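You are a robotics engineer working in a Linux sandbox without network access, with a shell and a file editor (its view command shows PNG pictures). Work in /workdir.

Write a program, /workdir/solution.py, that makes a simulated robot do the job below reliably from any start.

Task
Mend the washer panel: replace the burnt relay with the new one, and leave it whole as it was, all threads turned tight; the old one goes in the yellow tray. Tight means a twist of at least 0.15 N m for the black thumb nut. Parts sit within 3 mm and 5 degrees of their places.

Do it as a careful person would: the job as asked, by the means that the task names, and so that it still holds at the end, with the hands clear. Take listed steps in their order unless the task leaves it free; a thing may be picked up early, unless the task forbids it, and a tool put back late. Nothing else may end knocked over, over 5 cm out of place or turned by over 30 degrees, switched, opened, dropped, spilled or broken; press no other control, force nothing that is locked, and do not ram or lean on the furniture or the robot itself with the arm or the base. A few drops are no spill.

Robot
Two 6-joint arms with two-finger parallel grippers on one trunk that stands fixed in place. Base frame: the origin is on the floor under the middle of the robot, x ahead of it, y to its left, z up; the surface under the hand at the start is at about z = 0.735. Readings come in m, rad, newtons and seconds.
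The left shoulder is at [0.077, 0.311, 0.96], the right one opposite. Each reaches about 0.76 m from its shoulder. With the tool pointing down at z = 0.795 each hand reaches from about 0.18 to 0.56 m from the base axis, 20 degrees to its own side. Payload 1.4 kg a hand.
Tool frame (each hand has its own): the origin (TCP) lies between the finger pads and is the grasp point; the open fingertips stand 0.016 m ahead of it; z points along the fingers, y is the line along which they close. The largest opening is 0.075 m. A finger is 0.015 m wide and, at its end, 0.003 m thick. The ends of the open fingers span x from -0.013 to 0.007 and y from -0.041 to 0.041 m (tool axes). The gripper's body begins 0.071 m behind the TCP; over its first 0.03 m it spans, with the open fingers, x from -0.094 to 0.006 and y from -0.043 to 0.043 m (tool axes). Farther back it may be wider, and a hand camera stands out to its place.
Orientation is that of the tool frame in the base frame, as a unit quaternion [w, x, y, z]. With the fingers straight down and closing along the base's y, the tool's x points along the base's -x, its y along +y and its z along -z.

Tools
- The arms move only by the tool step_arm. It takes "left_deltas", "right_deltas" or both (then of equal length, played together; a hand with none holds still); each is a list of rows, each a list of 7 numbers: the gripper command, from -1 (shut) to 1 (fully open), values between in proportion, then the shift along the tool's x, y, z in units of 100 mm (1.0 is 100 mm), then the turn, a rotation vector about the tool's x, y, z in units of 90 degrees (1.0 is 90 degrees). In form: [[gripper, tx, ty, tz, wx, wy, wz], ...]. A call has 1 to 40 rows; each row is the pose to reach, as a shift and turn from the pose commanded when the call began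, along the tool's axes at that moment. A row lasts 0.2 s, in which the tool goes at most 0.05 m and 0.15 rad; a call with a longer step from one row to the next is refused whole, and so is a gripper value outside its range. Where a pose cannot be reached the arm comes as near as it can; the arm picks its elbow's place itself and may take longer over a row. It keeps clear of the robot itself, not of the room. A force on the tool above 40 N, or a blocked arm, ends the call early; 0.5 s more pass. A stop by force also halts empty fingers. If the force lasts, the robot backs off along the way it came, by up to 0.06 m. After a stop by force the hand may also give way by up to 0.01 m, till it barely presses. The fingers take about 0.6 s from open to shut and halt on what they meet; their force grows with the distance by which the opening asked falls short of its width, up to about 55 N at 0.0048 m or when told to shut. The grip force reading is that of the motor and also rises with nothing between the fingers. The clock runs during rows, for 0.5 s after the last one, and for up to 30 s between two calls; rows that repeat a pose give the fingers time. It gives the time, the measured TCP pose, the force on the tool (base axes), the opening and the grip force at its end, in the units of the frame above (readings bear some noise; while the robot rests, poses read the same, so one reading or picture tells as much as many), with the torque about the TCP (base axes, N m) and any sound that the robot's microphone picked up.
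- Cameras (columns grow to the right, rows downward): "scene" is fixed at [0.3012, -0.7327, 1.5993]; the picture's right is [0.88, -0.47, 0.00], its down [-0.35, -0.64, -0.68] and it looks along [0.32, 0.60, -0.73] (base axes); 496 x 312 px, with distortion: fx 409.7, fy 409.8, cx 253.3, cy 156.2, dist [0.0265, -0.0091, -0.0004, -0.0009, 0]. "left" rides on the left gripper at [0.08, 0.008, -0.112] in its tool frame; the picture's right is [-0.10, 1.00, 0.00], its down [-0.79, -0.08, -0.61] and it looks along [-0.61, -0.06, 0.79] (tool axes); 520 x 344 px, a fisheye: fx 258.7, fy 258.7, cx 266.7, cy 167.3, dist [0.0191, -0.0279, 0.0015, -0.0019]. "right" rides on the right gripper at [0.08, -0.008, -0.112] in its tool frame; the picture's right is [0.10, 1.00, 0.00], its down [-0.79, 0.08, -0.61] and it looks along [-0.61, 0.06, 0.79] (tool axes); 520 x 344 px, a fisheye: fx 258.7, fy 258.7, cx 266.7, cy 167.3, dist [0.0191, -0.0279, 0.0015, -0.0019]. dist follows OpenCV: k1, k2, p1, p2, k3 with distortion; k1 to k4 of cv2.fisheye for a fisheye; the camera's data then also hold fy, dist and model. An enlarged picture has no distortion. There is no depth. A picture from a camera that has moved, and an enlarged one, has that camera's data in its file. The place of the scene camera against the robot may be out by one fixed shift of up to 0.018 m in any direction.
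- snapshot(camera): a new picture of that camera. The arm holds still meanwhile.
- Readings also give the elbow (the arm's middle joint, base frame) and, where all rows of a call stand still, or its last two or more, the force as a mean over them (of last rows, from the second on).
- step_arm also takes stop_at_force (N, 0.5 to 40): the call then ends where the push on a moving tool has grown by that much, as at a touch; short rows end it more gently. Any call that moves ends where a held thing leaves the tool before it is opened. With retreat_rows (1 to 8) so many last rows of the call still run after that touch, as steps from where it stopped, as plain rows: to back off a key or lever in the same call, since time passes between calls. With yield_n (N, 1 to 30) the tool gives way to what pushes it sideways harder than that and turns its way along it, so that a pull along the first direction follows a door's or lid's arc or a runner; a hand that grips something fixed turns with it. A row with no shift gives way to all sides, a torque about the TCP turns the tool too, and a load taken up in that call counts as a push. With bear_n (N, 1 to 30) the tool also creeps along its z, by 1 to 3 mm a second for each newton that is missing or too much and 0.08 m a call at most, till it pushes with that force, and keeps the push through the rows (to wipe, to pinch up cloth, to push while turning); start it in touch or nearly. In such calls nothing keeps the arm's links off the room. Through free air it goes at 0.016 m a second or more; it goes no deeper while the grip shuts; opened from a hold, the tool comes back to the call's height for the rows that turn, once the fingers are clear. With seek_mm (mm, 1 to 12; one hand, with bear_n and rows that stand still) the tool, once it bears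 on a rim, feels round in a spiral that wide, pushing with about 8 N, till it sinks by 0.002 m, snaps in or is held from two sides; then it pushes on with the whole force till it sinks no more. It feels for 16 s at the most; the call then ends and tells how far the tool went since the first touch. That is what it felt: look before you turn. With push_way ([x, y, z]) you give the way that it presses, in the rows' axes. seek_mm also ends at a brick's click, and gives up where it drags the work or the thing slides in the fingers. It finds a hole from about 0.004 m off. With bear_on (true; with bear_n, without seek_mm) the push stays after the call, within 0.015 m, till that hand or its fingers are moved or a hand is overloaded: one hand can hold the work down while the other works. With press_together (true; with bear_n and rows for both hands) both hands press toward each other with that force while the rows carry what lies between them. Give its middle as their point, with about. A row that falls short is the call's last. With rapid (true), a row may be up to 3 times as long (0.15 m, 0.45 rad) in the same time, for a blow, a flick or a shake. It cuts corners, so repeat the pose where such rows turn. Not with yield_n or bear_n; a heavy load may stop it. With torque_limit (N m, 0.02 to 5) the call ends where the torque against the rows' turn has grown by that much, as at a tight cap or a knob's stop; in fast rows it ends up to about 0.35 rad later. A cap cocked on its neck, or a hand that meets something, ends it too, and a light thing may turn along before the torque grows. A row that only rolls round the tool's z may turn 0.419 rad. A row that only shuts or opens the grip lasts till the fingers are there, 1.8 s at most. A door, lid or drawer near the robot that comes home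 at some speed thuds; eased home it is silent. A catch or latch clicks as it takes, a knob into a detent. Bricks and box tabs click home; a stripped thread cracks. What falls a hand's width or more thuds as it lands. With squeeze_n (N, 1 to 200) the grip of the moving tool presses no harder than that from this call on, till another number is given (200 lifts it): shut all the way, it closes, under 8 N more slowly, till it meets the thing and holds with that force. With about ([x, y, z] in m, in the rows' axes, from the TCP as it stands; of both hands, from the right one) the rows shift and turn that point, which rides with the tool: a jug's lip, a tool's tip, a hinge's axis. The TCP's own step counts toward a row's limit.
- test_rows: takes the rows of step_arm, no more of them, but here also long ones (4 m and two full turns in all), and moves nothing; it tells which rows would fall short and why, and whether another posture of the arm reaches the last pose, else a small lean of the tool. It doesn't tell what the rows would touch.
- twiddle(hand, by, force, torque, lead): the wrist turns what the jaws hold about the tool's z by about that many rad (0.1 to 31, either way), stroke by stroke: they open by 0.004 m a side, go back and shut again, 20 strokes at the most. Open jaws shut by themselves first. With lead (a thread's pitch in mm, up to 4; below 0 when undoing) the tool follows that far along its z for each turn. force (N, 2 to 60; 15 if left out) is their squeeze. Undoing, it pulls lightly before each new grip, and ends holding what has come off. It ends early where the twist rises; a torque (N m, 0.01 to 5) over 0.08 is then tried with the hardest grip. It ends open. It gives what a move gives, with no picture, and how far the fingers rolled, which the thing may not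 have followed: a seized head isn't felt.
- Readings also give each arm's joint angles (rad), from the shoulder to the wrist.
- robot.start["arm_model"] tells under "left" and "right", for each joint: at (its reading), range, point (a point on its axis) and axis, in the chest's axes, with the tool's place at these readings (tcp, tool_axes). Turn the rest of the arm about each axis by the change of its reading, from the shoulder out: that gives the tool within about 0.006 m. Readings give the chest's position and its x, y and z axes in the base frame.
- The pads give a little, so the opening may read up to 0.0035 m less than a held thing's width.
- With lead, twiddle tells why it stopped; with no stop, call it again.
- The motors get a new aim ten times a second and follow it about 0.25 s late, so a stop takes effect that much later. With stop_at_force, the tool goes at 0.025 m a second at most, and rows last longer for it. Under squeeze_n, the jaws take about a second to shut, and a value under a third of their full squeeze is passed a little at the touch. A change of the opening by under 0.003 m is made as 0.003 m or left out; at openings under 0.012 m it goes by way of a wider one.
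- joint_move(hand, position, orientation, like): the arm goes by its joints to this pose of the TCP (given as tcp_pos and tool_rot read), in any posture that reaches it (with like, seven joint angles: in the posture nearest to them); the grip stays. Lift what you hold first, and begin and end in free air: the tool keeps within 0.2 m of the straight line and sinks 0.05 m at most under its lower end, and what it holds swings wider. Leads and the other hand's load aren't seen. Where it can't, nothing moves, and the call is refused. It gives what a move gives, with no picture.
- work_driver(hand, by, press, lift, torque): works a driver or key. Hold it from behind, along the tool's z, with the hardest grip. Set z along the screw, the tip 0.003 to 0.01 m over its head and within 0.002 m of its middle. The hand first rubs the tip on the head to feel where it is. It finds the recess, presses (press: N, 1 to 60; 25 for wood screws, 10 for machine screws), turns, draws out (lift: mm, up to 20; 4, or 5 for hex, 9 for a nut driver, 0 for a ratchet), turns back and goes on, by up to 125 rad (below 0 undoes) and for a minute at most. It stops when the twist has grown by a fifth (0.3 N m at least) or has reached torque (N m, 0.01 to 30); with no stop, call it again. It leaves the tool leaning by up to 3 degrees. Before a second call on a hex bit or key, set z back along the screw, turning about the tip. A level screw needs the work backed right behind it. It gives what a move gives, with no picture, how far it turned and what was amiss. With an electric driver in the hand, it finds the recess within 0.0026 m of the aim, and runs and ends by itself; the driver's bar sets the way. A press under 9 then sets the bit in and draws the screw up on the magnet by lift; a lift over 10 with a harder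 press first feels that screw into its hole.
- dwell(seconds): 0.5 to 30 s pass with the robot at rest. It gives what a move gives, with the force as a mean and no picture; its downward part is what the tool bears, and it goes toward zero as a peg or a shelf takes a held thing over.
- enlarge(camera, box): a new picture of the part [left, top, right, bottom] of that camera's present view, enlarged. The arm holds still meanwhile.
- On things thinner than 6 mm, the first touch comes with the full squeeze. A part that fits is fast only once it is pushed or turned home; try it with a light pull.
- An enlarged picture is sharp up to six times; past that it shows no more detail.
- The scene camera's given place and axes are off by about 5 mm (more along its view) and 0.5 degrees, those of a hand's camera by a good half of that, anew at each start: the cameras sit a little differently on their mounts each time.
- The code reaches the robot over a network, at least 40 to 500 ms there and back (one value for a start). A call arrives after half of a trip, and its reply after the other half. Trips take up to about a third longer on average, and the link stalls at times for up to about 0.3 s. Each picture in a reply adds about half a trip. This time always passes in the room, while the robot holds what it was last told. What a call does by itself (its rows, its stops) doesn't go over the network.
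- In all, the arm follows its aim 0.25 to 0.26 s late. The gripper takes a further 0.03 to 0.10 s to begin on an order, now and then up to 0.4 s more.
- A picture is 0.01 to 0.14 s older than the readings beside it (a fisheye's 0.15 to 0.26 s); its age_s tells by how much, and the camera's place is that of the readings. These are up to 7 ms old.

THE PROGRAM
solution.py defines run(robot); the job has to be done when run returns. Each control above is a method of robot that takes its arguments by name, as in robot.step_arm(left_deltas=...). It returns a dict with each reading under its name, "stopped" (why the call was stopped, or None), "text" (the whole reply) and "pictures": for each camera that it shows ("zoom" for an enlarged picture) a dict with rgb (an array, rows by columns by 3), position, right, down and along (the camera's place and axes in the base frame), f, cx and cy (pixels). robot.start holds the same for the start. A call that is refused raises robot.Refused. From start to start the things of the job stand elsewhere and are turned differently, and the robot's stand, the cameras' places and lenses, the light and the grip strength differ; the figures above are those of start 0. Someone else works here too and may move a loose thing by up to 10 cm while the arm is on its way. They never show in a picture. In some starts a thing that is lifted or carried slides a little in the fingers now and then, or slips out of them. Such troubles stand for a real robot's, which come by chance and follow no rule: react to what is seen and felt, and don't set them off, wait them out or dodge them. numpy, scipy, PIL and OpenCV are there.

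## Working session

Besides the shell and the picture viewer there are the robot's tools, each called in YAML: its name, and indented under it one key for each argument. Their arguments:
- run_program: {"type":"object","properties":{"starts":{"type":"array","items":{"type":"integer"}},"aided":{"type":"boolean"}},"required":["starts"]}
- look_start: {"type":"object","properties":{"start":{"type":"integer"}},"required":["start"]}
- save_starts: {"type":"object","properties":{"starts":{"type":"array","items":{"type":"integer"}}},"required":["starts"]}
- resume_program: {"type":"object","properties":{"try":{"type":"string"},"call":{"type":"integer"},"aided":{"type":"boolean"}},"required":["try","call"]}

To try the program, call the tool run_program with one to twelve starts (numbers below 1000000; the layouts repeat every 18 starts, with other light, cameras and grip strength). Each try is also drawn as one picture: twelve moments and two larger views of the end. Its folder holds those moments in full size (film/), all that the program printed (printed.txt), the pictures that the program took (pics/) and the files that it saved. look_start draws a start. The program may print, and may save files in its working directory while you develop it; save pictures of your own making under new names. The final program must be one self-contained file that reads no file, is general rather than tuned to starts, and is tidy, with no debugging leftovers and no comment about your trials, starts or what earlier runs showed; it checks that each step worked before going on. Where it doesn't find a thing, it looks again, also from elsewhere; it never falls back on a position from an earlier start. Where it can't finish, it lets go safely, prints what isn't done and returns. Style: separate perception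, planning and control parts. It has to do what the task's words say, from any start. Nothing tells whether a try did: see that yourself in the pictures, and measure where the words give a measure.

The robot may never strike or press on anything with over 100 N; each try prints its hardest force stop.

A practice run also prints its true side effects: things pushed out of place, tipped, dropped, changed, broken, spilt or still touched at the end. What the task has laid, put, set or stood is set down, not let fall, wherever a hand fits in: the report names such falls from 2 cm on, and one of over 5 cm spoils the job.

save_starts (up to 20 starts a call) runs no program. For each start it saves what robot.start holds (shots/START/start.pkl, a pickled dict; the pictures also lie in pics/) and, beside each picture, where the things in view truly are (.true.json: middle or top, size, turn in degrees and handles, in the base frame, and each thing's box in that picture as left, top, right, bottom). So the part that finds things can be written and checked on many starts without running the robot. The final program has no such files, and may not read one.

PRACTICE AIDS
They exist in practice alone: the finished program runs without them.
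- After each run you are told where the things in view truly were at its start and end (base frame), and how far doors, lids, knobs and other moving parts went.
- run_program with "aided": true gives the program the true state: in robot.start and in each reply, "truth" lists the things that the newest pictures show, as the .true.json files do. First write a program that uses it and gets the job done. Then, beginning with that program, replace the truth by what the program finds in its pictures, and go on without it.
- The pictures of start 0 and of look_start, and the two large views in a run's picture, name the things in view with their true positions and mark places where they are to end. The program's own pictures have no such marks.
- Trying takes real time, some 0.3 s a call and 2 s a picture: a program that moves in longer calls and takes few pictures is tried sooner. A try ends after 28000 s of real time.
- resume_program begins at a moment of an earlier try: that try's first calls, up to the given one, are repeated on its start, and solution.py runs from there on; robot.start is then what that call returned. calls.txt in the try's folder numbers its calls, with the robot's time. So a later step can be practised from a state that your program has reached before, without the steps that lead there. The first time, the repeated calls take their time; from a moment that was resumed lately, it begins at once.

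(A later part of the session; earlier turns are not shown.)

```bash
cd /workdir; cat src/d_scene.py src/e_model.py src/f_plan.py
```

```text
# ======================================================================================
# Perception: what is where
# ======================================================================================

class Part:
    """A loose thing. Its pose is in the board's frame, or in the tool's while a hand holds it."""

    def __init__(self, name, solids, home):
        self.name, self.solids, self.home = name, solids, home
        self.pose, self.hand, self.sure = home, None, True

    def where(self):
        return self.hand.tool @ self.pose if self.hand else self.pose


class View:
    """Pictures from one pose of a hand camera."""

    def __init__(self, arm, pictures):
        self.arm, self.pictures = arm, pictures

    @property
    def board(self):
        """The board's frame in the camera's."""
        return self.arm.mount @ inverse(self.arm.tool)


class Scene:
    def __init__(self):
        self.housing = Part('housing', HOUSING, pose())
        self.fascia = Part('fascia', FASCIA, upright([0, 0, 21 * MM]))
        self.knob = Part('knob', KNOB, upright([0, -66 * MM, 45 * MM]))
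        self.nuts = [Part(f'{name} nut', NUT, upright([0, y * MM, 45 * MM])) for name, y in (('left', 122), ('right', -122))]
        self.parts = [self.housing, self.fascia, self.knob, *self.nuts]

    def backdrop(self, view, without=()):
        """All solids but those of some parts, in the camera's frame."""
        board, arm = view.board, view.arm
        solids = placed(gripper(arm.opening), arm.mount) + placed(BOARD, board)
        for part in self.parts:
            if part not in without and part.pose is not None:
                solids += placed(part.solids, board @ part.where())
        return solids

    def look(self, arm, aim=None, halves=(150, 75)):
        """Take pictures about a place (else the fingertips) and learn from them where the hand is."""
        aim = carry(arm.mount, [0, 0, 0.016]) if aim is None else carry(arm.mount @ inverse(arm.tool), aim)
        view = View(arm, [arm.picture(aim, half) for half in halves])
        return view if self.place_hand(view) else None

    def place_hand(self, view):
        arm, board = view.arm, view.board
        steady = [part for part in self.parts if part.sure and not part.hand and part.pose is not None and part.solids is not KNOB]
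        marks = BOARD + [solid for part in steady for solid in placed(part.solids, part.pose)]
        others = self.backdrop(view, steady)
        del others[5:5 + len(BOARD)]
        up, tool = board[:3, 2], arm.tool
        place, turn = arm.calibration.doubt()
        best = Match(board)
        for wide in (False, True):
            guesses = [board]
            if wide or place > 3 * MM or turn > 0.02:
                tilt, roll = np.arange(-9, 9.1, 0.75) * DEG, np.arange(-8, 8.1, 2) * DEG
                guesses = sweep(view.pictures[0], marks, board, others, up, pose(None, [0, 0.03, -0.06]),
                                [0, 0, 0, tilt, tilt, roll], keep=4)
                guesses = [fit_shape(view.pictures[:1], marks, guess, others, up, [0.02] * 3 + [0.1] * 3,
                                     (16, 10, 6), tool, 10).pose for guess in guesses]
                freedom = [0.01] * 3 + [0.05] * 3
            else:
                freedom = [3 * place] * 3 + [3 * turn] * 3
            for guess in guesses:
                match = fit_shape(view.pictures, marks, guess, others, up, freedom, (7, 4, 3, 3), tool)
                if match.share > best.share:
                    best, self.last = match, fit_shape.last
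            if best.share > 0.6 and best.count > 100:
                break
        else:
            print('   lost', best.count, best.share)
            return False
        seen = inverse(best.pose) @ arm.mount
        print(f'   look {arm.side} n={best.count} share={best.share:.2f} surprise', (gap(seen, tool) * 1000).round(1), (np.sqrt(np.diag(best.spread)) * 1000).round(2))
        axes = np.kron(np.eye(2), seen[:3, :3])
        arm.calibration.learn(seen, axes @ best.spread @ axes.T)
        return True

    def mount_camera(self, arm):
        """Find the fingers in the picture, to know just where the camera sits on the hand."""
        picture = arm.picture(carry(arm.mount, [0, 0, 0]), 85)
        solids, shifts = gripper(arm.opening), np.arange(-9, 9.1, 1) * MM
        guess = sweep(picture, solids, arm.mount, [], UP, pose(), [shifts, shifts, shifts[::2], 0, 0, 0], step=5)[0]
        match = fit_shape([picture], solids, guess, [], UP, [0.005] * 3 + [0.002, 0.0005, 0.004], step=3)
        print('   mount', arm.side, match.count, round(match.share, 2), (gap(inverse(arm.mount) @ match.pose, np.eye(4)) * 1000).round(2))
        if match.share > 0.6:
            arm.mount = match.pose
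        return match.share > 0.6


# ======================================================================================
# Planning: arm kinematics and their calibration
# ======================================================================================

JOINTS = [0, 1, 3, 4, 5, 6]          # the six that move, among the seven read


class Chain:
    """The arm as its motors read it, in the robot's base frame."""

    def __init__(self, start, side):
        model, chest = start['arm_model'][side], np.array(start['chest position'])
        self.rest = np.array(model['at'])[JOINTS]
        self.limits = np.array(model['range'])[JOINTS]
        self.points = np.array(model['point'])[JOINTS] + chest
        axes = np.array(model['axis'])[JOINTS]
        self.axes = axes / np.linalg.norm(axes, axis=1)[:, None]
        self.skews = [skew(axis) for axis in self.axes]
        self.tool = pose(squared(np.array(model['tool_axes']).T), np.array(model['tcp']) + chest)

    def links(self, q):
        """The tool's pose, a point on each joint's axis, and the axes."""
        R, t, points, axes = np.eye(3), np.zeros(3), [], []
        for point, axis, K, angle in zip(self.points, self.axes, self.skews, q - self.rest):
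            points.append(R @ point + t)
            axes.append(R @ axis)
            turn = np.eye(3) + np.sin(angle) * K + (1 - np.cos(angle)) * K @ K
            t = t + R @ (point - turn @ point)
            R = R @ turn
        return pose(R, t) @ self.tool, np.array(points), np.array(axes)

    def forward(self, q):
        """The tool's pose and the Jacobian."""
        T, points, axes = self.links(q)
        return T, np.vstack([np.cross(axes, T[:3, 3] - points).T, axes.T])


def solve_joints(forward, target, q):
    """Joint angles near q that give the target pose, or None."""
    q = np.array(q, float)
    for _ in range(25):
        T, J = forward(q)
        error = gap(target, T)
        if np.abs(error).max() < 1e-5:
            return q
        change = np.linalg.solve(J.T @ J + 1e-6 * np.eye(6), J.T @ error)
        q += change * min(1, 0.4 / np.abs(change).max())
    return None


class Calibration:
    """Kalman filter for where the tool truly is in the board's frame.

    The state holds the joints' offsets, the shift and turn of the arm's foot, the play of
    each joint, and a local remainder that is forgotten as the arm moves on.
    """
    OFFSET, FOOT, PLAY, LOCAL = (slice(6 * k, 6 * k + 6) for k in range(4))
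    LOCAL_SPREAD = np.array([0.8 * MM] * 3 + [0.004] * 3)
    PLAY_WIDTH = np.array([0.004, 0.002, 0.002, 0.002, 0.002, 0.002])

    def __init__(self, chain, base, q):
        self.chain, self.base, self.q = chain, base, q
        self.slack = np.zeros(6)
        self.state = np.zeros(24)
        self.state[self.PLAY] = [-0.003, 0, 0, 0, -0.001, -0.001]
        self.spread = np.diag(np.r_[[0.02, 0.02, 0.02, 0.05, 0.05, 0.06], [0.015] * 3, [0.01, 0.01, 0.03],
                                    [0.002] * 6, self.LOCAL_SPREAD] ** 2)

    def follow(self, q):
        """Take note that the motors have gone to q."""
        self.slack = np.clip(self.slack + (q - self.q) / self.PLAY_WIDTH, -1, 1)
        kept = np.ones(24)
        kept[self.LOCAL] = np.exp(-np.linalg.norm((q - self.q) * [3, 3, 3, 2, 2, 1]))
        self.state *= kept
        self.spread *= np.outer(kept, kept)
        self.spread[self.LOCAL, self.LOCAL] += np.diag(self.LOCAL_SPREAD ** 2 * (1.02 - kept[-1] ** 2))
        self.q = q

    def forward(self, q):
        x = self.state
        T, J = self.chain.forward(q + x[self.OFFSET] + x[self.PLAY] * self.slack)
        base = twist(x[self.FOOT]) @ self.base
        return nudged(base @ T, x[self.LOCAL]), np.vstack([base[:3, :3] @ J[:3], base[:3, :3] @ J[3:]])

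    def balls(self, q, opening):
        """Centres and radii of balls that cover the hand and the forearm."""
        T, points, axes = self.chain.links(q + self.state[self.OFFSET])
        fingers = [(x, side * (y + opening / 2 / MM), z, r) for x, y, z, r in FINGER_BALLS for side in (-1, 1)]
        hand = np.array(fingers + BODY_BALLS) * MM
        motor = axes[4] * np.sign(axes[4] @ (points[4] - points[5]))
        arm = [points[4] - 0.02 * motor, points[4] + 0.025 * motor, points[3] - 0.02 * axes[3], points[3] + 0.02 * axes[3],
               *[points[3] + s * (points[2] - points[3]) for s in (0.2, 0.4, 0.6)]]
        centres = carry(twist(self.state[self.FOOT]) @ self.base, np.vstack([carry(T, hand[:, :3]), arm]))
        return centres, np.r_[hand[:, 3], [0.036] * len(arm)]

    def _sensitivity(self):
        T, J = self.forward(self.q)
        foot = np.eye(6)
        foot[:3, 3:] = -skew(T[:3, 3])
        return T, np.hstack([J, foot, J * self.slack, np.eye(6)])

    def doubt(self):
        """How far off the tool's place and its turn may be."""
        _, H = self._sensitivity()
        variance = np.diag(H @ self.spread @ H.T)
        return np.sqrt(variance[:3].max()), np.sqrt(variance[3:].max())

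    def learn(self, seen, spread):
        """Take in a seen tool pose with its covariance, in the board's axes."""
        before = self.state.copy()
        for _ in range(3):
            T, H = self._sensitivity()
            gain = self.spread @ H.T @ np.linalg.inv(H @ self.spread @ H.T + spread)
            self.state = before + gain @ (gap(seen, T) + H @ (self.state - before))
        self.spread -= gain @ H @ self.spread
        self.spread = (self.spread + self.spread.T) / 2


# ======================================================================================
# Planning: poses and clearance
# ======================================================================================

TIP = np.array([0.0, 0.0, 0.016])


def aimed(place, yaw, lean, toward, point=TIP):
    """The tool pointing down, turned by yaw, then leant to point toward a bearing, with its point at a place."""
    R = rotation(lean * np.array([np.sin(toward), -np.cos(toward), 0])) @ rotation(UP * yaw) @ np.diag([-1.0, 1, -1])
    return pose(R, np.array(place) - R @ point)


def apart(one, other):
    """The least distance between two sets of balls."""
    return (np.linalg.norm(one[0][:, None] - other[0], axis=2) - one[1][:, None] - other[1]).min()


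def clear_of(balls, solids):
    """A lower bound of the distance between balls and solids."""
    centres, radii = balls
    return min(((centres @ solid.normals.T + solid.offsets).max(1) - radii).min() for solid in solids)
```

```bash
cd /workdir; cat src/g_arm.py dev/core.py; cat solution.py; cat tools/mont.py tools/last.sh
```

```text
# ======================================================================================
# Control: one arm
# ======================================================================================

FULL_OPENING = 0.075
STIFFNESS = np.array([80.0, 80.0, 80.0, 10.0, 10.0, 10.0])       # N m per rad of each joint


class Arm:
    """Moves by joint commands that make up for the joints' friction and softness."""

    def __init__(self, robot, side):
        self.robot, self.side = robot, side
        self.chain = Chain(robot.start, side)
        self.calibration = None
        self.friction = np.array([0.006, 0.026, 0.016, 0.010, 0.011, 0.011])     # rad of command
        self.width = FULL_OPENING
        self.read(robot.start)
        self.command = self.q.copy()
        self.camera_data = robot.start['pictures'][side]
        self.mount = inverse(camera_pose(self.camera_data)) @ self.chain.forward(self.q)[0]

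    def read(self, reply):
        q = np.array(reply[f'{self.side}_joint angles'])[JOINTS]
        T, J = self.chain.forward(q)
        miss = np.array(reply[f'{self.side}_tcp_pos']) - T[:3, 3]
        self.q = q + J[:3].T @ np.linalg.solve(J[:3] @ J[:3].T + 0.02 * np.eye(3), miss)
        self.opening = reply[f'{self.side}_opening']
        self.force = np.array(reply.get(f'{self.side}_mean force', reply[f'{self.side}_ft_force']))
        self.torque = np.array(reply[f'{self.side}_torque'])
        self.reply = reply
        if self.calibration:
            self.calibration.follow(self.q)

    @property
    def tool(self):
        return self.calibration.forward(self.q)[0]

    def joints_for(self, target, near=None):
        q = solve_joints(self.calibration.forward, target, self.q if near is None else near)
        if q is None or not self.within_limits(q, 0.03):
            raise Trouble(f'the {self.side} hand cannot reach {target[:3, 3].round(3)}')
        return q

    def within_limits(self, q, margin):
        low, high = self.chain.limits.T
        return bool((q > low + margin).all() and (q < high - margin).all() and q[2] > 0.3 + margin)

    def play(self, commands, widths=None, **options):
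        """Send joint commands as rows, adding rows where a step would be too long."""
        widths = [self.width] * len(commands) if widths is None else widths
        low, high = self.chain.limits.T
        low = np.maximum(low + 0.005, [-9, -9, 0.3, -9, -9, -9])
        steps, last = [], self.command
        for q, width in zip(commands, widths):
            q = np.clip(q, low, high - 0.005)
            move = gap(self.chain.forward(q)[0], self.chain.forward(last)[0])
            count = int(max(np.linalg.norm(move[:3]) / 0.044, np.linalg.norm(move[3:]) / 0.14) / (3 if options.get('rapid') else 1)) + 1
            steps += [(last + (q - last) * (k + 1) / count, width) for k in range(count)]
            last = q
        for first in range(0, len(steps), 40):
            origin, rows = inverse(self.chain.forward(self.command)[0]), []
            for q, width in steps[first:first + 40]:
                row = origin @ self.chain.forward(q)[0]
                rows.append([float(v) for v in (np.clip(2 * width / FULL_OPENING - 1, -1, 1), *row[:3, 3] * 10,
                                                *turn_of(row[:3, :3]) / (np.pi / 2))])
            reply = self.robot.step_arm(**{f'{self.side}_deltas': rows}, **options)
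            self.command, self.width = q, width
            self.read(reply)
            if reply['stopped']:
                self.command = self.q.copy()
                return False
        return True

    def lead(self, path, start=None):
        """Commands that run ahead of a joint path by the friction of the joints that move."""
        moves = np.diff([self.q if start is None else start, *path], axis=0)
        return np.array(path) + self.friction * np.clip(moves / 0.0004, -1, 1)

    def follow(self, path, **options):
        """Go along a joint path and come to rest at its end with the motors relaxed."""
        before, commands = self.q, self.lead(path)
        end, ahead = path[-1], commands[-1] - path[-1]
        self.play([*commands, commands[-1], commands[-1], end + 0.3 * ahead], **options)
        sliding = (np.abs(ahead) > 0.99 * self.friction) & (np.abs(end - before) > 0.02)
        self.friction += 0.2 * sliding * np.clip((end - self.q) * np.sign(ahead), -0.005, 0.005)

    def swing(self, q, pace=0.03):
        """Go straight in joint space, easing in and out."""
        move = gap(self.chain.forward(q)[0], self.chain.forward(self.q)[0])
        count = int(1.5 * max(np.linalg.norm(move[:3]) / pace, np.abs(q - self.q).max() / (3 * pace))) + 2
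        self.follow([self.q + (q - self.q) * s for s in eased(count)])

    def line(self, target, pace=0.01):
        """The joint path of a straight move of the tool."""
        here = self.tool
        move = gap(target, here)
        count = int(1.5 * max(np.linalg.norm(move[:3]) / pace, np.linalg.norm(move[3:]) / (4 * pace))) + 2
        path = [self.q]
        for s in eased(count):
            path.append(self.joints_for(nudged(here, move * s), path[-1]))
        return path[1:]

    def glide(self, target, pace=0.01):
        self.follow(self.line(target, pace))

    def trim(self, target, point, tolerance, height=1.5 * MM, tries=8):
        """Bring a point of the tool to its place in the target by short pushes on single joints."""
        goal, boost = carry(target, point), np.zeros(6)
        for _ in range(tries):
            T, J = self.calibration.forward(self.q)
            J = np.vstack([J[:3] - skew(T[:3, :3] @ point) @ J[3:], J[3:]])
            error = np.r_[goal - carry(T, point), gap(target, T)[3:]]
            flat, turn = np.linalg.norm(error[:2]), np.linalg.norm(error[3:])
            if flat < tolerance and abs(error[2]) < height and turn < 0.025:
                return True
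            coarse = flat > 3 * MM or abs(error[2]) > height or turn > 0.025
            used = np.array([coarse] * 3 + [True] * 3)
            weight = np.array([1, 1, 0.7 * coarse, 0.05, 0.05, 0.05])
            A = J * weight[:, None] * used
            wanted = np.linalg.solve(A.T @ A + 0.02 ** 2 * np.eye(6), A.T @ (error * weight))
            way = np.sign(wanted) * (np.abs(wanted) > [0.002, 0.002, 0.003, 0.0009, 0.0012, 0.004])
            before, push = self.q, np.abs(way) * wanted + way * (self.friction + boost)
            self.play([before + push * s for s in (0.6, 1, 1, 1, 0.3)])
            stuck = (way != 0) & ((self.q - before) * way < 0.3 * np.abs(wanted))
            boost = np.where(stuck, boost + 0.002, 0.0)
        return False

    def set_width(self, width, squeeze=None, rows=3):
        options = {} if squeeze is None else {'squeeze_n': squeeze}
        self.play([self.command] * rows, [width] * rows, **options)

    def bearing(self, q, force, point, torque=(0, 0, 0)):
        """How far the commands must lie beyond q for the tool to exert a force at a point of its own."""
        T, J = self.calibration.forward(q)
        return J.T @ np.r_[force, np.cross(T[:3, :3] @ point, force) + torque] / STIFFNESS

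    def picture(self, aim, half):
        """An enlarged picture about a point in the camera's frame; half is its half width in px."""
        data = self.camera_data
        off = np.hypot(aim[0], aim[1]) + 1e-9
        centre = np.array([data['cx'], data['cy']]) + data['f'] * np.arctan2(off, aim[2]) * aim[:2] / off
        centre = np.clip(centre, half, np.array(data['rgb'].shape[1::-1]) - half)
        frame = [int(v) for v in (*(centre - half), *(centre + half))]
        return Picture(self.robot.enlarge(camera=self.side, box=frame)['pictures']['zoom'])


def eased(count):
    s = np.arange(1, count + 1) / count
    return s * s * (3 - 2 * s)


import glob,pickle,time,sys,os
for _f in sorted(glob.glob('/workdir/src/[a-z]_*.py')):
    exec(compile(open(_f).read(),_f,'exec'))
np.set_printoptions(precision=4,suppress=True,linewidth=170)
class Spy:
    """counts calls and logs replies"""
    def __init__(s,robot,n=0): s._r=robot;s.start=robot.start;s.Refused=robot.Refused;s.n=n;s.log=[];s.arms={}
    def __getattr__(s,k):
        f=getattr(s._r,k)
        def g(**kw):
            r=f(**kw);s.n+=1
            ex={a:b for a,b in r.items() if not (a.startswith(('left_','right_','chest')) or a in('text','pictures','time_s','stopped','truth') or a=='stops so far' or a.startswith('stopped in') or 'joints allow' in a or 'times; it has' in a)}
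            if ex or r['stopped']: print(f'   [{s.n}] {k}:',r['stopped'],ex)
            e=dict(n=s.n,kind=k,kw=kw,r={a:b for a,b in r.items() if a!='text'})
            if k=='enlarge' and kw['camera'] in s.arms:
                a=s.arms[kw['camera']];e.update(q=a.q,qc=a.command,opening=a.opening,mount=a.mount,tool=a.tool if a.calibration else None)
            s.log.append(e)
            return r
        return g
def checkpoint(spy,name,state):
    rs=[(a,a.robot,a.reply) for a in spy.arms.values()]
    for a,_,_ in rs: a.robot=None;a.reply=None
    pickle.dump((spy.n,spy.arms,state),open(f'ck_{name}.pkl','wb'))
    for a,r,p in rs: a.robot=r;a.reply=p
    print(f'== checkpoint {name} at call {spy.n}')
def restore(robot,path):
    n,arms,state=pickle.load(open(path,'rb'))
    spy=Spy(robot,n);spy.arms=arms
    for a in arms.values(): a.robot=spy
    return spy,arms,state
def save(spy): pickle.dump(spy.log,open('log.pkl','wb'))
def truth(robot,name): return [t for t in robot.start['truth'] if t['name']==name]
def tool_at(place,yaw,lean,point=(0,0,0.016)):
    R=rotation(UP*yaw)@rotation([0,-lean,0])@np.diag([-1.,1,-1])
    return pose(R,np.array(place)-R@point)
def draw(pic,infos,scale=2):
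    im=cv2.resize(pic.rgb[...,::-1].astype(np.uint8),None,fx=scale,fy=scale,interpolation=cv2.INTER_CUBIC)
    for o in infos:
        if o['pic'] is not pic: continue
        for uv,d,q in zip(pic.pixels(o['X']),o['d'],o['q']):
            c=(0,255,0) if q>0 and abs(d)<1.3 else (0,0,255) if q>0 else (255,0,255)
            cv2.circle(im,tuple(int(round(((a+.5)*scale-.5)*16)) for a in uv),int(8*scale+4),c,-1,cv2.LINE_AA,4)
    return im
def render(pic,solids,up):
    u,v=np.meshgrid(np.arange(pic.size[0]),np.arange(pic.size[1]))
    _,w,n=cast(solids,pic.rays(np.c_[u.ravel(),v.ravel()]))
    return shade(solids,w,n,up).reshape(*u.shape,3)[...,::-1].astype(np.uint8)
def ortho(pic,board,z,xr,yr,ppm=4,grid=10):
    ys=np.arange(yr[1],yr[0],-1/ppm);xs=np.arange(xr[1],xr[0],-1/ppm)
    Y,X=np.meshgrid(ys,xs)
    uv=pic.pixels(carry(board,np.stack([X,Y,np.full_like(X,z)],-1)/1000)).astype(np.float32)
    im=cv2.remap(np.ascontiguousarray(pic.rgb[...,::-1]).astype(np.uint8),uv[...,0],uv[...,1],cv2.INTER_CUBIC)
    if grid:
        ov=im.copy()
        gy=range(int(np.ceil(yr[0]/grid))*grid,int(yr[1])+1,grid);gx=range(int(np.ceil(xr[0]/grid))*grid,int(xr[1])+1,grid)
        for y in gy: c=int(round((yr[1]-y)*ppm));cv2.line(ov,(c,0),(c,im.shape[0]),(255,0,255),1)
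        for x in gx: c=int(round((xr[1]-x)*ppm));cv2.line(ov,(0,c),(im.shape[1],c),(255,0,255),1)
        im=cv2.addWeighted(im,0.7,ov,0.3,0)
        for y in gy: cv2.putText(im,str(y),(int(round((yr[1]-y)*ppm))+1,10),0,0.35,(0,255,255),1)
        for x in gx: cv2.putText(im,str(x),(0,int(round((xr[1]-x)*ppm))-1),0,0.35,(0,255,255),1)
    return im
def tiles(ims,cols,path='/tmp/m.png'):
    h=max(i.shape[0] for i in ims);w=max(i.shape[1] for i in ims);ims=[np.pad(i,((0,h-i.shape[0]),(0,w-i.shape[1]),(0,0))) for i in ims]
    while len(ims)%cols: ims.append(ims[0]*0)
    cv2.imwrite(path,np.vstack([np.hstack(ims[i:i+cols]) for i in range(0,len(ims),cols)]))
def radial(arm,p):
    d=np.array(p)-carry(arm.calibration.base,arm.chain.points[0]);return np.arctan2(d[1],d[0])
def mm(v): return (np.asarray(v)*1000).round(1)
def tr(reply,name,base):
    return [(mm(carry(base,t['centre'])).tolist(),t['yaw'],t.get('tilt')) for t in reply['truth'] if t['name']==name]
def about(T,c,angle,rise=0):
    return upright(np.array(c)+UP*rise,angle)@pose(None,-np.array(c))@T
def put_down(a,T,push=3):
    a.glide(shifted(T,[0,0,0.004]));q0=a.joints_for(T)
    a.play([a.lead([q0])[0]+a.bearing(q0,-UP*push*s,TIP) for s in(0.3,0.6,1,1)]+[q0])
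def survey(sc,a,poses,aim,half=50):
    for T in poses:
        a.swing(a.joints_for(T));sc.look(a,halves=(150,));a.picture(carry(a.mount@inverse(a.tool),aim),half)
import sys;sys.path.insert(0,'/workdir/dev')
from core import *
def run(robot):
  spy,arms,sc=restore(robot,'/workdir/runs/021_start9/ck_relay.pkl')
  try:
    a=arms['right'];b=arms['left'];base=a.calibration.base;t=time.time()
    sc.housing.solids=INSIDE+PINS+[box((-11,11),(68.5,95.5),(17,26),(185,175,125))]
    sc.old=Part('old',[box((-8, 8), (-10.5, 10.5), (0, 17), (45, 38, 38))],upright([0,0.082,0.019]));sc.parts.append(sc.old)
    H=np.array([0,0.082,0.0295]);T=aimed(H,0,15*DEG,0)
    b.swing(b.joints_for(shifted(T,[0,0,0.04])));b.set_width(0.034,rows=1);sc.look(b);b.glide(shifted(T,[0,0,0.012]));sc.look(b);b.trim(shifted(T,[0,0,0.012]),TIP,0.001)
    b.glide(T);b.trim(T,TIP,0.0007,0.001);sc.look(b);b.trim(T,TIP,0.0007,0.001);print('at',mm(carry(b.tool,TIP)))
    S=np.array([0.008,-0.008,0.042]);ra=radial(a,S);U=aimed(S,-20*DEG,18*DEG,ra+30*DEG)
    print('apart',apart(b.calibration.balls(b.q,0.034),a.calibration.balls(a.joints_for(U),0)))
    a.set_width(0,rows=1)
    a.swing(a.joints_for(shifted(U,[0,-0.04,0.05])));sc.look(a)
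    a.glide(shifted(U,[0,0,0.012]));sc.look(a)
    a.glide(shifted(U,[0,0,0.003]));print('miss',mm(gap(U,a.tool)))
    d=np.array([.1*np.cos(ra),.1*np.sin(ra),-1])
    q0=a.q.copy();a.play([q0+a.bearing(q0,-UP*6,TIP)]*3);q0=a.q.copy();print('touch',mm(carry(a.tool,TIP)))
    if carry(a.tool,TIP)[2]<0.036: return
    a.play([q0+a.bearing(q0,d*F,TIP) for F in np.arange(8,31,2)]);print(a.force,mm(gap(a.chain.forward(a.command)[0],a.chain.forward(a.q)[0])))
    b.set_width(0,50,rows=1);print('open',b.opening)
    q0=b.q.copy();t0=b.tool;t1=a.tool
    for F in(6,10,12,14,16,18,20,22,24,26,28,30):
        b.play([q0+b.bearing(q0,np.array([0,0,F]),np.array([0,0,.01]))]*2);a.read(b.reply)
        print(F,'moved',mm(gap(b.tool,t0)),'force',b.force,'open',b.opening,'helper',mm(gap(a.tool,t1))[:3])
        if gap(b.tool,t0)[2]>0.02: break
    b.glide(shifted(t0,[0,0,0.045]));sc.old.pose=None
    sc.look(b);b.picture(carry(b.mount,TIP),40);a.picture(carry(a.mount@inverse(a.tool),carry(b.tool,TIP)),40)
    a.play([a.q+(a.command-a.q)*s for s in(.7,.4,.1,0)]);a.glide(shifted(a.tool,[0,0,0.02]));a.glide(shifted(a.tool,[-0.07,-0.15,0.08]),0.02)
    checkpoint(spy,'out',sc)
    P=shifted(T,[-0.125,-0.06,-0.019]);b.glide(shifted(P,[0,0,0.08]),0.02);b.glide(shifted(P,[0,0,0.02]));put_down(b,P);b.set_width(0.05,rows=1);b.glide(shifted(P,[0,0,0.1]))
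    print(tr(b.reply,'burnt relay',base))
    survey(sc,b,[aimed([0.0,0.08,.04],0,10*DEG,-0.5),aimed([0.03,0.075,.06],-70*DEG,15*DEG,-0.5),aimed([0.06,0.08,.08],0,25*DEG,-0.5)],[0,.082,.02],30)
    survey(sc,b,[aimed([-0.04,0.21,.04],0,10*DEG,0),aimed([-0.0,0.21,.06],0,10*DEG,0),aimed([-0.05,0.21,.04],1.3,10*DEG,0)],[-0.05,.212,.02],35)
    checkpoint(spy,'new',sc)
  finally: save(spy)
import sys,cv2,numpy as np
def mont(files,out,cols=3,scale=1.0):
    ims=[cv2.imread(f) for f in files]
    h=max(i.shape[0] for i in ims); w=max(i.shape[1] for i in ims)
    res=[]
    for f,i in zip(files,ims):
        c=np.zeros((h,w,3),np.uint8); c[:i.shape[0],:i.shape[1]]=i
        c=cv2.resize(c,None,fx=scale,fy=scale,interpolation=cv2.INTER_CUBIC if scale>1 else cv2.INTER_AREA)
        cv2.putText(c,f.split('/')[-1][:-4],(3,14),0,0.45,(0,255,0),1)
        res.append(c)
    while len(res)%cols: res.append(np.zeros_like(res[0]))
    cv2.imwrite(out,np.vstack([np.hstack(res[i:i+cols]) for i in range(0,len(res),cols)]))
if __name__=='__main__':
    mont(sys.argv[4:],sys.argv[1],int(sys.argv[2]),float(sys.argv[3]))
#!/bin/bash
cat $(ls -d /workdir/runs/* | tail -1)/printed.txt | cut -c1-${1:-260}
```

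```bash
cd /workdir; python3 tools/mont.py /tmp/m.png 3 0.9 runs/022_start9/pics/{470,473,476,479,482,485}_zoom.png; python3 tools/mont.py /tmp/m2.png 3 0.9 runs/022_start9/pics/{455,456,457,469,472,475}_zoom.png; tools/last.sh | tail -50
```

```text
   look left n=841 share=0.76 surprise [-0.7 -0.4  0.6 -3.7  5.9 -4.6] [0.1  0.13 0.17 1.87 1.44 1.  ]
   look left n=784 share=0.69 surprise [-1.1 -0.5  1.4 -0.7  5.3 -3. ] [0.06 0.09 0.2  1.97 1.54 1.14]
   lost 596 0.5954045954045954
at [-1.1 82.4 28.2]
apart 0.03164177727956511
   look right n=715 share=0.74 surprise [-0.6 -0.2  0.1  3.5 -7.2  3.4] [0.34 0.26 0.15 2.51 3.67 1.17]
   lost 762 0.5699326851159312
miss [ 0.6  0.  -1.8  1.6 -4.6  3.7]
touch [  6.9 -12.1  39.1]
[-0.2  0.6 28.7] [ -49.2  -55.3  -96.9 -266.6  153.4    3.4]
open 0.02
6 moved [ 0.4 -0.1  0.5 -0.7 -1.4  0.2] force [-4.1  2.  -5.1] open 0.02 helper [0.1 0.  0. ]
10 moved [ 0.9  0.2  1.  -1.2 -2.4  1.2] force [ 2.7 -2.9 -8.7] open 0.02 helper [-0.1  0.1 -0. ]
12 moved [ 0.9 -0.   1.5 -1.6 -3.   0.9] force [  3.2  -1.8 -10.4] open 0.02 helper [-0.1  0.1  0.1]
14 moved [ 1.  -0.1  1.8 -1.9 -3.5  1. ] force [ -0.9   0.1 -13.1] open 0.02 helper [-0.1  0.1  0.1]
16 moved [ 1.3 -0.2  2.2 -2.4 -4.5  1.1] force [  1.6  -2.  -13.9] open 0.02 helper [-0.1  0.1  0.1]
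18 moved [ 1.5 -0.3  2.8 -2.8 -5.2  1. ] force [  3.8  -2.8 -15.7] open 0.02 helper [-0.1  0.1  0.1]
20 moved [ 1.6 -0.3  3.1 -3.1 -6.   1.2] force [ -0.5   0.1 -18.7] open 0.02 helper [-0.1  0.1  0.1]
22 moved [ 1.7 -0.6  3.5 -3.4 -6.9  0.6] force [ -2.7   0.9 -18.7] open 0.02 helper [-0.   0.1  0.2]
24 moved [ 2.3 -0.5  4.1 -4.6 -8.8  1.5] force [  0.4  -0.8 -20.1] open 0.02 helper [-0.   0.1  0.2]
   [388] step_arm: None {'heard': 'pop'}
26 moved [  48.   -25.8   87.8 -122.9 -225.5    1.1] force [-3.2  2.  -1.3] open 0.02 helper [ 0.2  0.  -0. ]
   look left n=752 share=0.68 surprise [-1.8 -0.6 -0.4 -0.  -4.4  0.9] [0.11 0.15 0.17 2.09 1.44 1.1 ]
== checkpoint out at call 396
[([-125.0, 25.0, 8.0], -90.0, 0)]
   look left n=471 share=0.78 surprise [-0.1  0.2 -0.1 -2.7 -7.4 -3.7] [0.12 0.17 0.22 2.36 2.44 1.52]
   look left n=263 share=0.71 surprise [-1.   0.2  1.9  6.  -2.7  2.3] [0.27 0.42 0.37 7.73 6.69 1.74]
   look left n=293 share=0.72 surprise [-1.3 -0.8 -1.1  4.4 -6.9  1.7] [0.18 0.25 0.33 4.43 3.06 1.69]
   look left n=239 share=0.80 surprise [ 0.3 -0.9  0.8 -1.8 -2.6  3.1] [0.2  0.36 0.45 4.16 3.03 2.5 ]
   look left n=414 share=0.87 surprise [-0.  -0.2  0.5 -1.6  0.9  2.4] [0.17 0.24 0.26 2.59 3.03 1.05]
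   look left n=239 share=0.82 surprise [ 0.7 -1.5  0.5 -2.  -8.1  3.9] [0.34 0.17 0.37 3.02 4.64 2.29]
== checkpoint new at call 420
```

View /tmp/m.png

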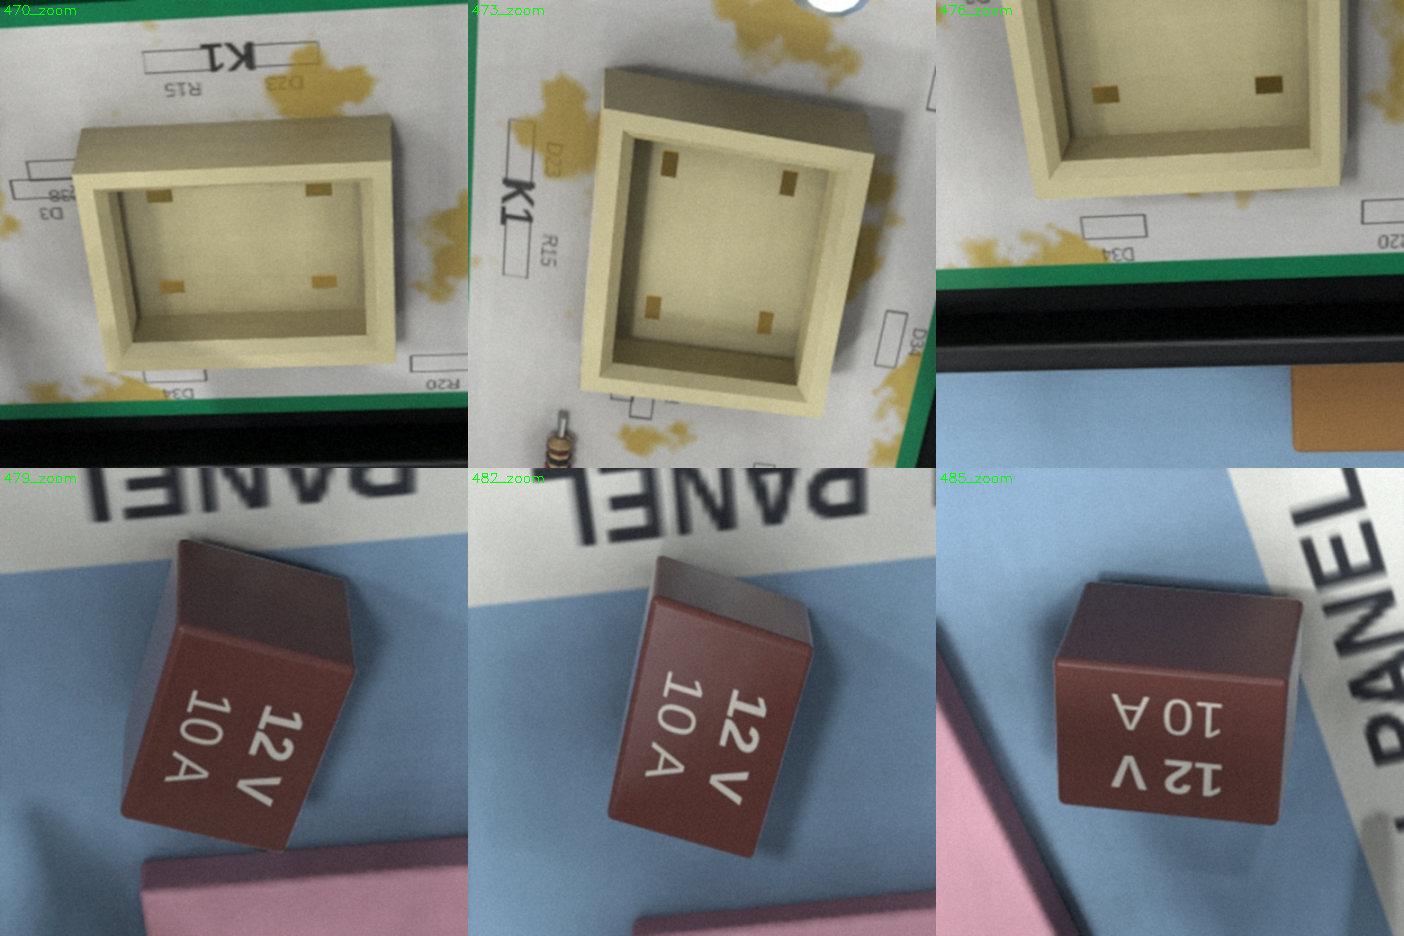

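View /tmp/m2.png

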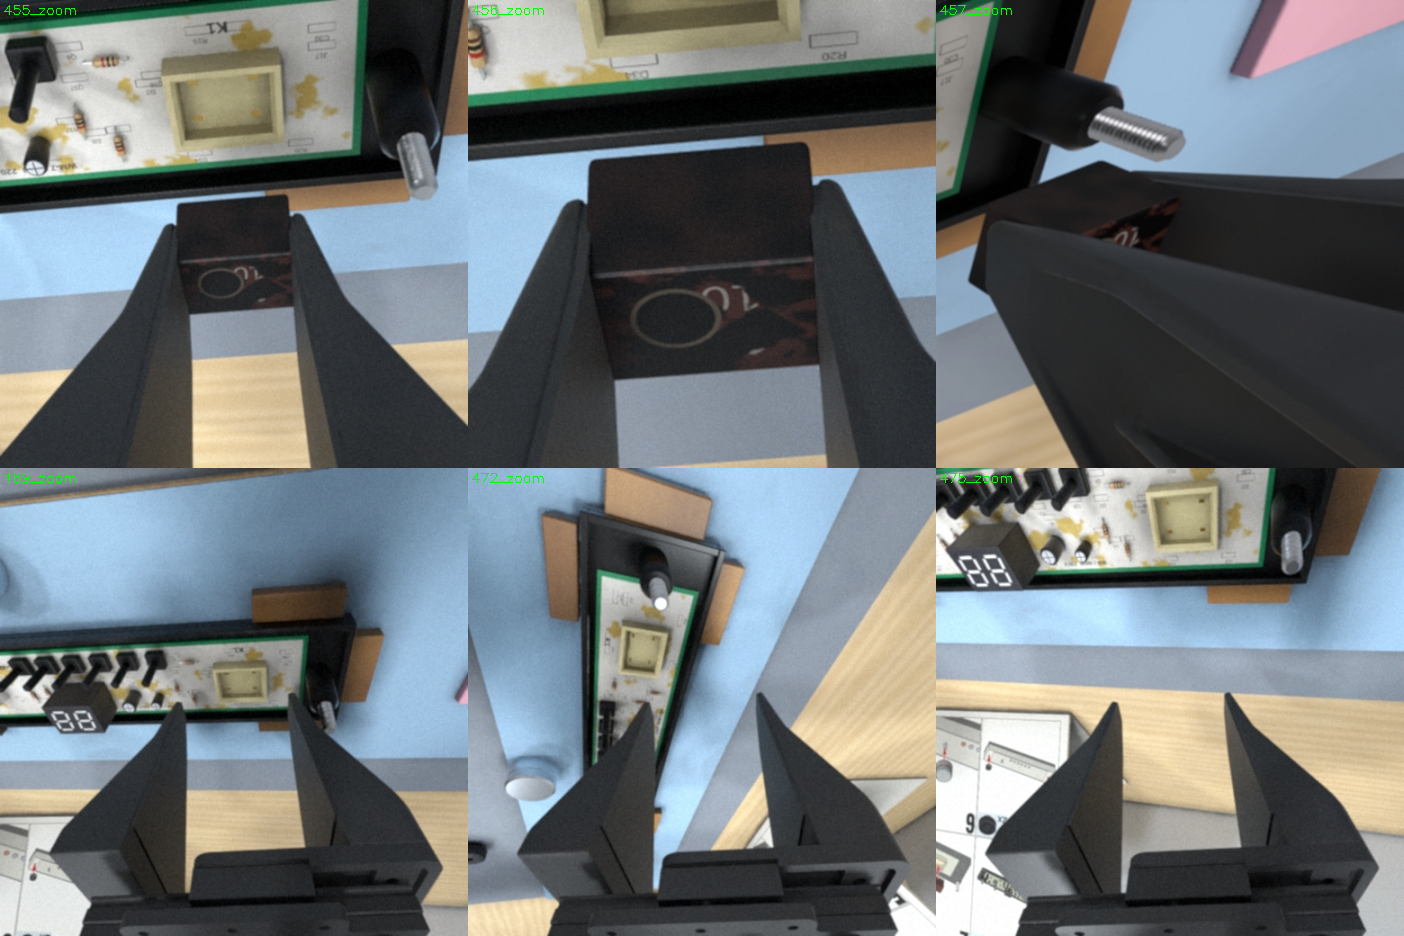

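```bash
cd /workdir; cat dev/ba.py dev/logs.py; ls runs; python3 - <<'E'
import pickle
for r in ('020','021','022'):
    L=pickle.load(open(f'runs/{r}_start9/log.pkl','rb'))
    print(r,[(e['n'],e['kw']['camera'][0],(e['kw']['box'][2]-e['kw']['box'][0])//2) for e in L if e['kind']=='enlarge'])
print(L[-1]['r']['truth'])
E
```

```text
from model import *
def adjust(dbgs,S,prior=2.0,fixed=()):
    """linearised bundle adjustment over the solids' face offsets (mm); cameras marginalised"""
    names=[];index={}
    for i,s in enumerate(S):
        if not s.sharp: continue
        if len(s.points)==8:
            for f in range(len(s.normals)):
                n=s.normals[f];a=np.abs(n).argmax();index[i,f]=len(names);names.append((s.name,'xyz'[a]+('+' if n[a]>0 else '-'),-s.offsets[f]*np.sign(n[a])/MM,np.sign(n[a])))
        else:
            index[i,'d']=len(names);c=s.points.mean(0)/MM
            names+=[(s.name,'cx',c[0],1),(s.name,'cy',c[1],1),(s.name,'dr',0,1),(s.name,'dz',0,1)]
    names.append(('bias','px',0,1));N=len(names)
    H=np.eye(N)/prior**2;b=np.zeros(N)
    for k,nm in enumerate(names):
        if (nm[0],nm[1]) in fixed: H[k,k]=1e6
    for dbg in dbgs:
        Js=[];As=[];ds=[];ws=[]
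        for o in dbg:
            T=o['T'];g=o['g'];X=o['X'];gb=g@T[:3,:3];Xb=(X-T[:3,3])@T[:3,:3]
            A=np.zeros((len(X),N))
            for j in range(len(X)):
                s=S[o['own'][j]]
                if len(s.points)==8:
                    for f in s.edges[o['eid'][j],2:]: A[j,index[o['own'][j],f]]=gb[j]@s.normals[f]*MM
                else:
                    k=index[o['own'][j],'d'];r=Xb[j]-s.points.mean(0);r[2]=0;r/=np.linalg.norm(r)
                    A[j,k:k+4]=np.array([gb[j,0],gb[j,1],gb[j]@r,gb[j,2]])*MM
            A[:,-1]=-np.sign(o['jump'].sum(1))
            Js.append(np.c_[g,np.cross(X,g)]);As.append(A);ds.append(o['d']);ws.append(o['q']/(1+(o['d']/2.5)**2)**2)
        J,A,d,w=np.vstack(Js),np.vstack(As),np.concatenate(ds),np.concatenate(ws)
        Hc=np.linalg.inv(J.T@(J*w[:,None])+np.eye(6)*1e-3);B=A.T@(J*w[:,None])
        H+=A.T@(A*w[:,None])-B@Hc@B.T;b+=A.T@(w*d)-B@Hc@(J.T@(w*d))
    C=np.linalg.inv(H);x=C@b;last=None
    for k,nm in enumerate(names):
        if np.sqrt(C[k,k])>prior*0.6: continue
        if nm[0]!=last: print('\n'+nm[0],end=': ');last=nm[0]
        print(f"{nm[1]} {nm[2]+x[k]*nm[3]:.2f}({x[k]*nm[3]:+.2f}±{np.sqrt(C[k,k]):.2f})",end=' ')
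    print()
from core import *
def replay(run,ck=None,start=None):
    L=pickle.load(open(f'/workdir/runs/{run}/log.pkl','rb'))
    n,arms,_=pickle.load(open(f'/workdir/runs/{ck}','rb'))
    out={s:[] for s in arms}
    for e in L:
        if e['kind']!='step_arm': continue
        for s,a in arms.items():
            rows=e['kw'].get(s+'_deltas')
            a.read(e['r'])
            if rows is None: continue
            o=a.chain.forward(a.command)[0]
            for r in rows:
                r=np.array(r);a.command=solve_joints(a.chain.forward,o@pose(rotation(r[4:]*np.pi/2),r[1:4]/10),a.command)
            if e['r']['stopped']: a.command=a.q.copy()
            T,J=a.chain.forward(a.q)
            out[s].append(dict(n=e['n'],q=a.q,qc=a.command,tau=-J.T@np.r_[e['r'][s+'_ft_force'],a.torque],r=e['r'],rows=rows))
    return out,arms
def shots(run):
    L=pickle.load(open(f'/workdir/runs/{run}/log.pkl','rb'))
    return [dict(e,pic=Picture(e['r']['pictures']['zoom']),board=e['mount']@inverse(e['tool'])) for e in L if e['kind']=='enlarge' and 'mount' in e]
002_start2
003_start2
004_start1
004_start2
005_start2
006_start9
007_start2
008_start9
009_start9
010_start9
011_start9
012_start9
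013_start9
014_start9
015_start9
016_start9
017_start9
018_start9
019_start9
020_start9
021_start9
022_start9
020 [(279, 'r', 150), (282, 'r', 150), (283, 'r', 80), (285, 'r', 150), (286, 'r', 80), (290, 'l', 150), (291, 'l', 50), (293, 'l', 150), (294, 'l', 50), (296, 'l', 150), (297, 'l', 50), (299, 'l', 150), (300, 'l', 50)]
021 [(303, 'l', 150), (304, 'l', 75), (306, 'l', 150), (307, 'l', 75), (313, 'l', 150), (314, 'l', 75), (317, 'l', 100), (319, 'l', 100), (321, 'l', 150), (322, 'l', 75), (329, 'l', 100), (333, 'l', 150), (334, 'l', 40), (336, 'l', 150), (337, 'l', 40), (339, 'l', 150), (340, 'l', 40)]
022 [(343, 'l', 150), (344, 'l', 75), (346, 'l', 150), (347, 'l', 75), (358, 'l', 150), (359, 'l', 75), (370, 'r', 150), (371, 'r', 75), (373, 'r', 150), (374, 'r', 75), (390, 'l', 150), (391, 'l', 75), (392, 'l', 40), (393, 'r', 40), (404, 'l', 150), (405, 'l', 30), (407, 'l', 150), (408, 'l', 30), (410, 'l', 150), (411, 'l', 30), (413, 'l', 150), (414, 'l', 35), (416, 'l', 150), (417, 'l', 35), (419, 'l', 150), (420, 'l', 35)]
[{'name': 'amber splash hood', 'centre': [0.353, 0.069, 0.746], 'size': [0.033, 0.028, 0.023], 'yaw': -90.0, 'tilt': 0, 'foot_top_z': [0.735, 0.758]}, {'name': 'white fascia', 'centre': [0.28, -0.019, 0.747], 'size': [0.27, 0.058, 0.024], 'yaw': -90.0, 'tilt': 0, 'foot_top_z': [0.735, 0.759]}, {'name': 'new relay', 'centre': [0.43, 0.197, 0.752], 'size': [0.021, 0.016, 0.017], 'yaw': -21.0, 'tilt': 0, 'foot_top_z': [0.744, 0.761]}, {'name': 'black thumb nut', 'centre': [0.345, 0.127, 0.742], 'size': [0.025, 0.025, 0.014], 'yaw': 122.0, 'tilt': 0, 'foot_top_z': [0.735, 0.749]}, {'name': 'black thumb nut', 'centre': [0.348, -0.188, 0.742], 'size': [0.025, 0.025, 0.014], 'yaw': 97.0, 'tilt': 0, 'foot_top_z': [0.735, 0.749]}, {'name': 'programme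 knob', 'centre': [0.418, -0.05, 0.753], 'size': [0.032, 0.032, 0.018], 'yaw': -91.0, 'tilt': 0, 'foot_top_z': [0.744, 0.762]}, {'name': 'scrap', 'top': [0.48, -0.27, 0.748], 'size': [0.094, 0.074], 'yaw': -90.0}, {'name': 'yellow tray', 'centre': [0.48, -0.27, 0.755], 'size': [0.1, 0.08, 0.022], 'yaw': -90.0, 'tilt': 0, 'foot_top_z': [0.744, 0.766]}, {'name': 'panel kit board', 'centre': [0.48, -0.015, 0.743], 'size': [0.67, 0.16, 0.017], 'yaw': -90.0, 'tilt': 0, 'foot_top_z': [0.735, 0.752]}, {'name': 'control panel housing', 'centre': [0.481, -0.015, 0.768], 'size': [0.27, 0.058, 0.048], 'yaw': -90.0, 'tilt': 0, 'foot_top_z': [0.744, 0.792]}, {'name': 'blue t-shirt', 'centre': [0.526, 0.467, 0.781], 'corners': [[0.431, 0.547, 0.74], [0.409, 0.421, 0.745], [0.612, 0.379, 0.803], [0.628, 0.562, 0.75]], 'top_z': 0.876, 'own_corners': [[0.569, 0.565, 0.737], [0.55, 0.533, 0.736], [0.486, 0.564, 0.766], [0.5, 0.563, 0.739]], 'lies_open': 0.12, 'neck': [0.505, 0.408, 0.814]}, {'name': 'yellow towel', 'centre': [0.509, -0.487, 0.759], 'corners': [[0.549, -0.372, 0.742], [0.439, -0.42, 0.749], [0.492, -0.63, 0.753], [0.541, -0.637, 0.748]], 'top_z': 0.811, 'own_corners': [[0.527, -0.403, 0.738], [0.583, -0.493, 0.74], [0.541, -0.637, 0.748], [0.532, -0.422, 0.775]], 'lies_open': 0.24}, {'name': 'control panel leaflet', 'centre': [0.764, -0.275, 0.868], 'size': [0.42, 0.193, 0.265], 'yaw': -87.0, 'tilt': 0, 'foot_top_z': [0.735, 1.0]}]
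```

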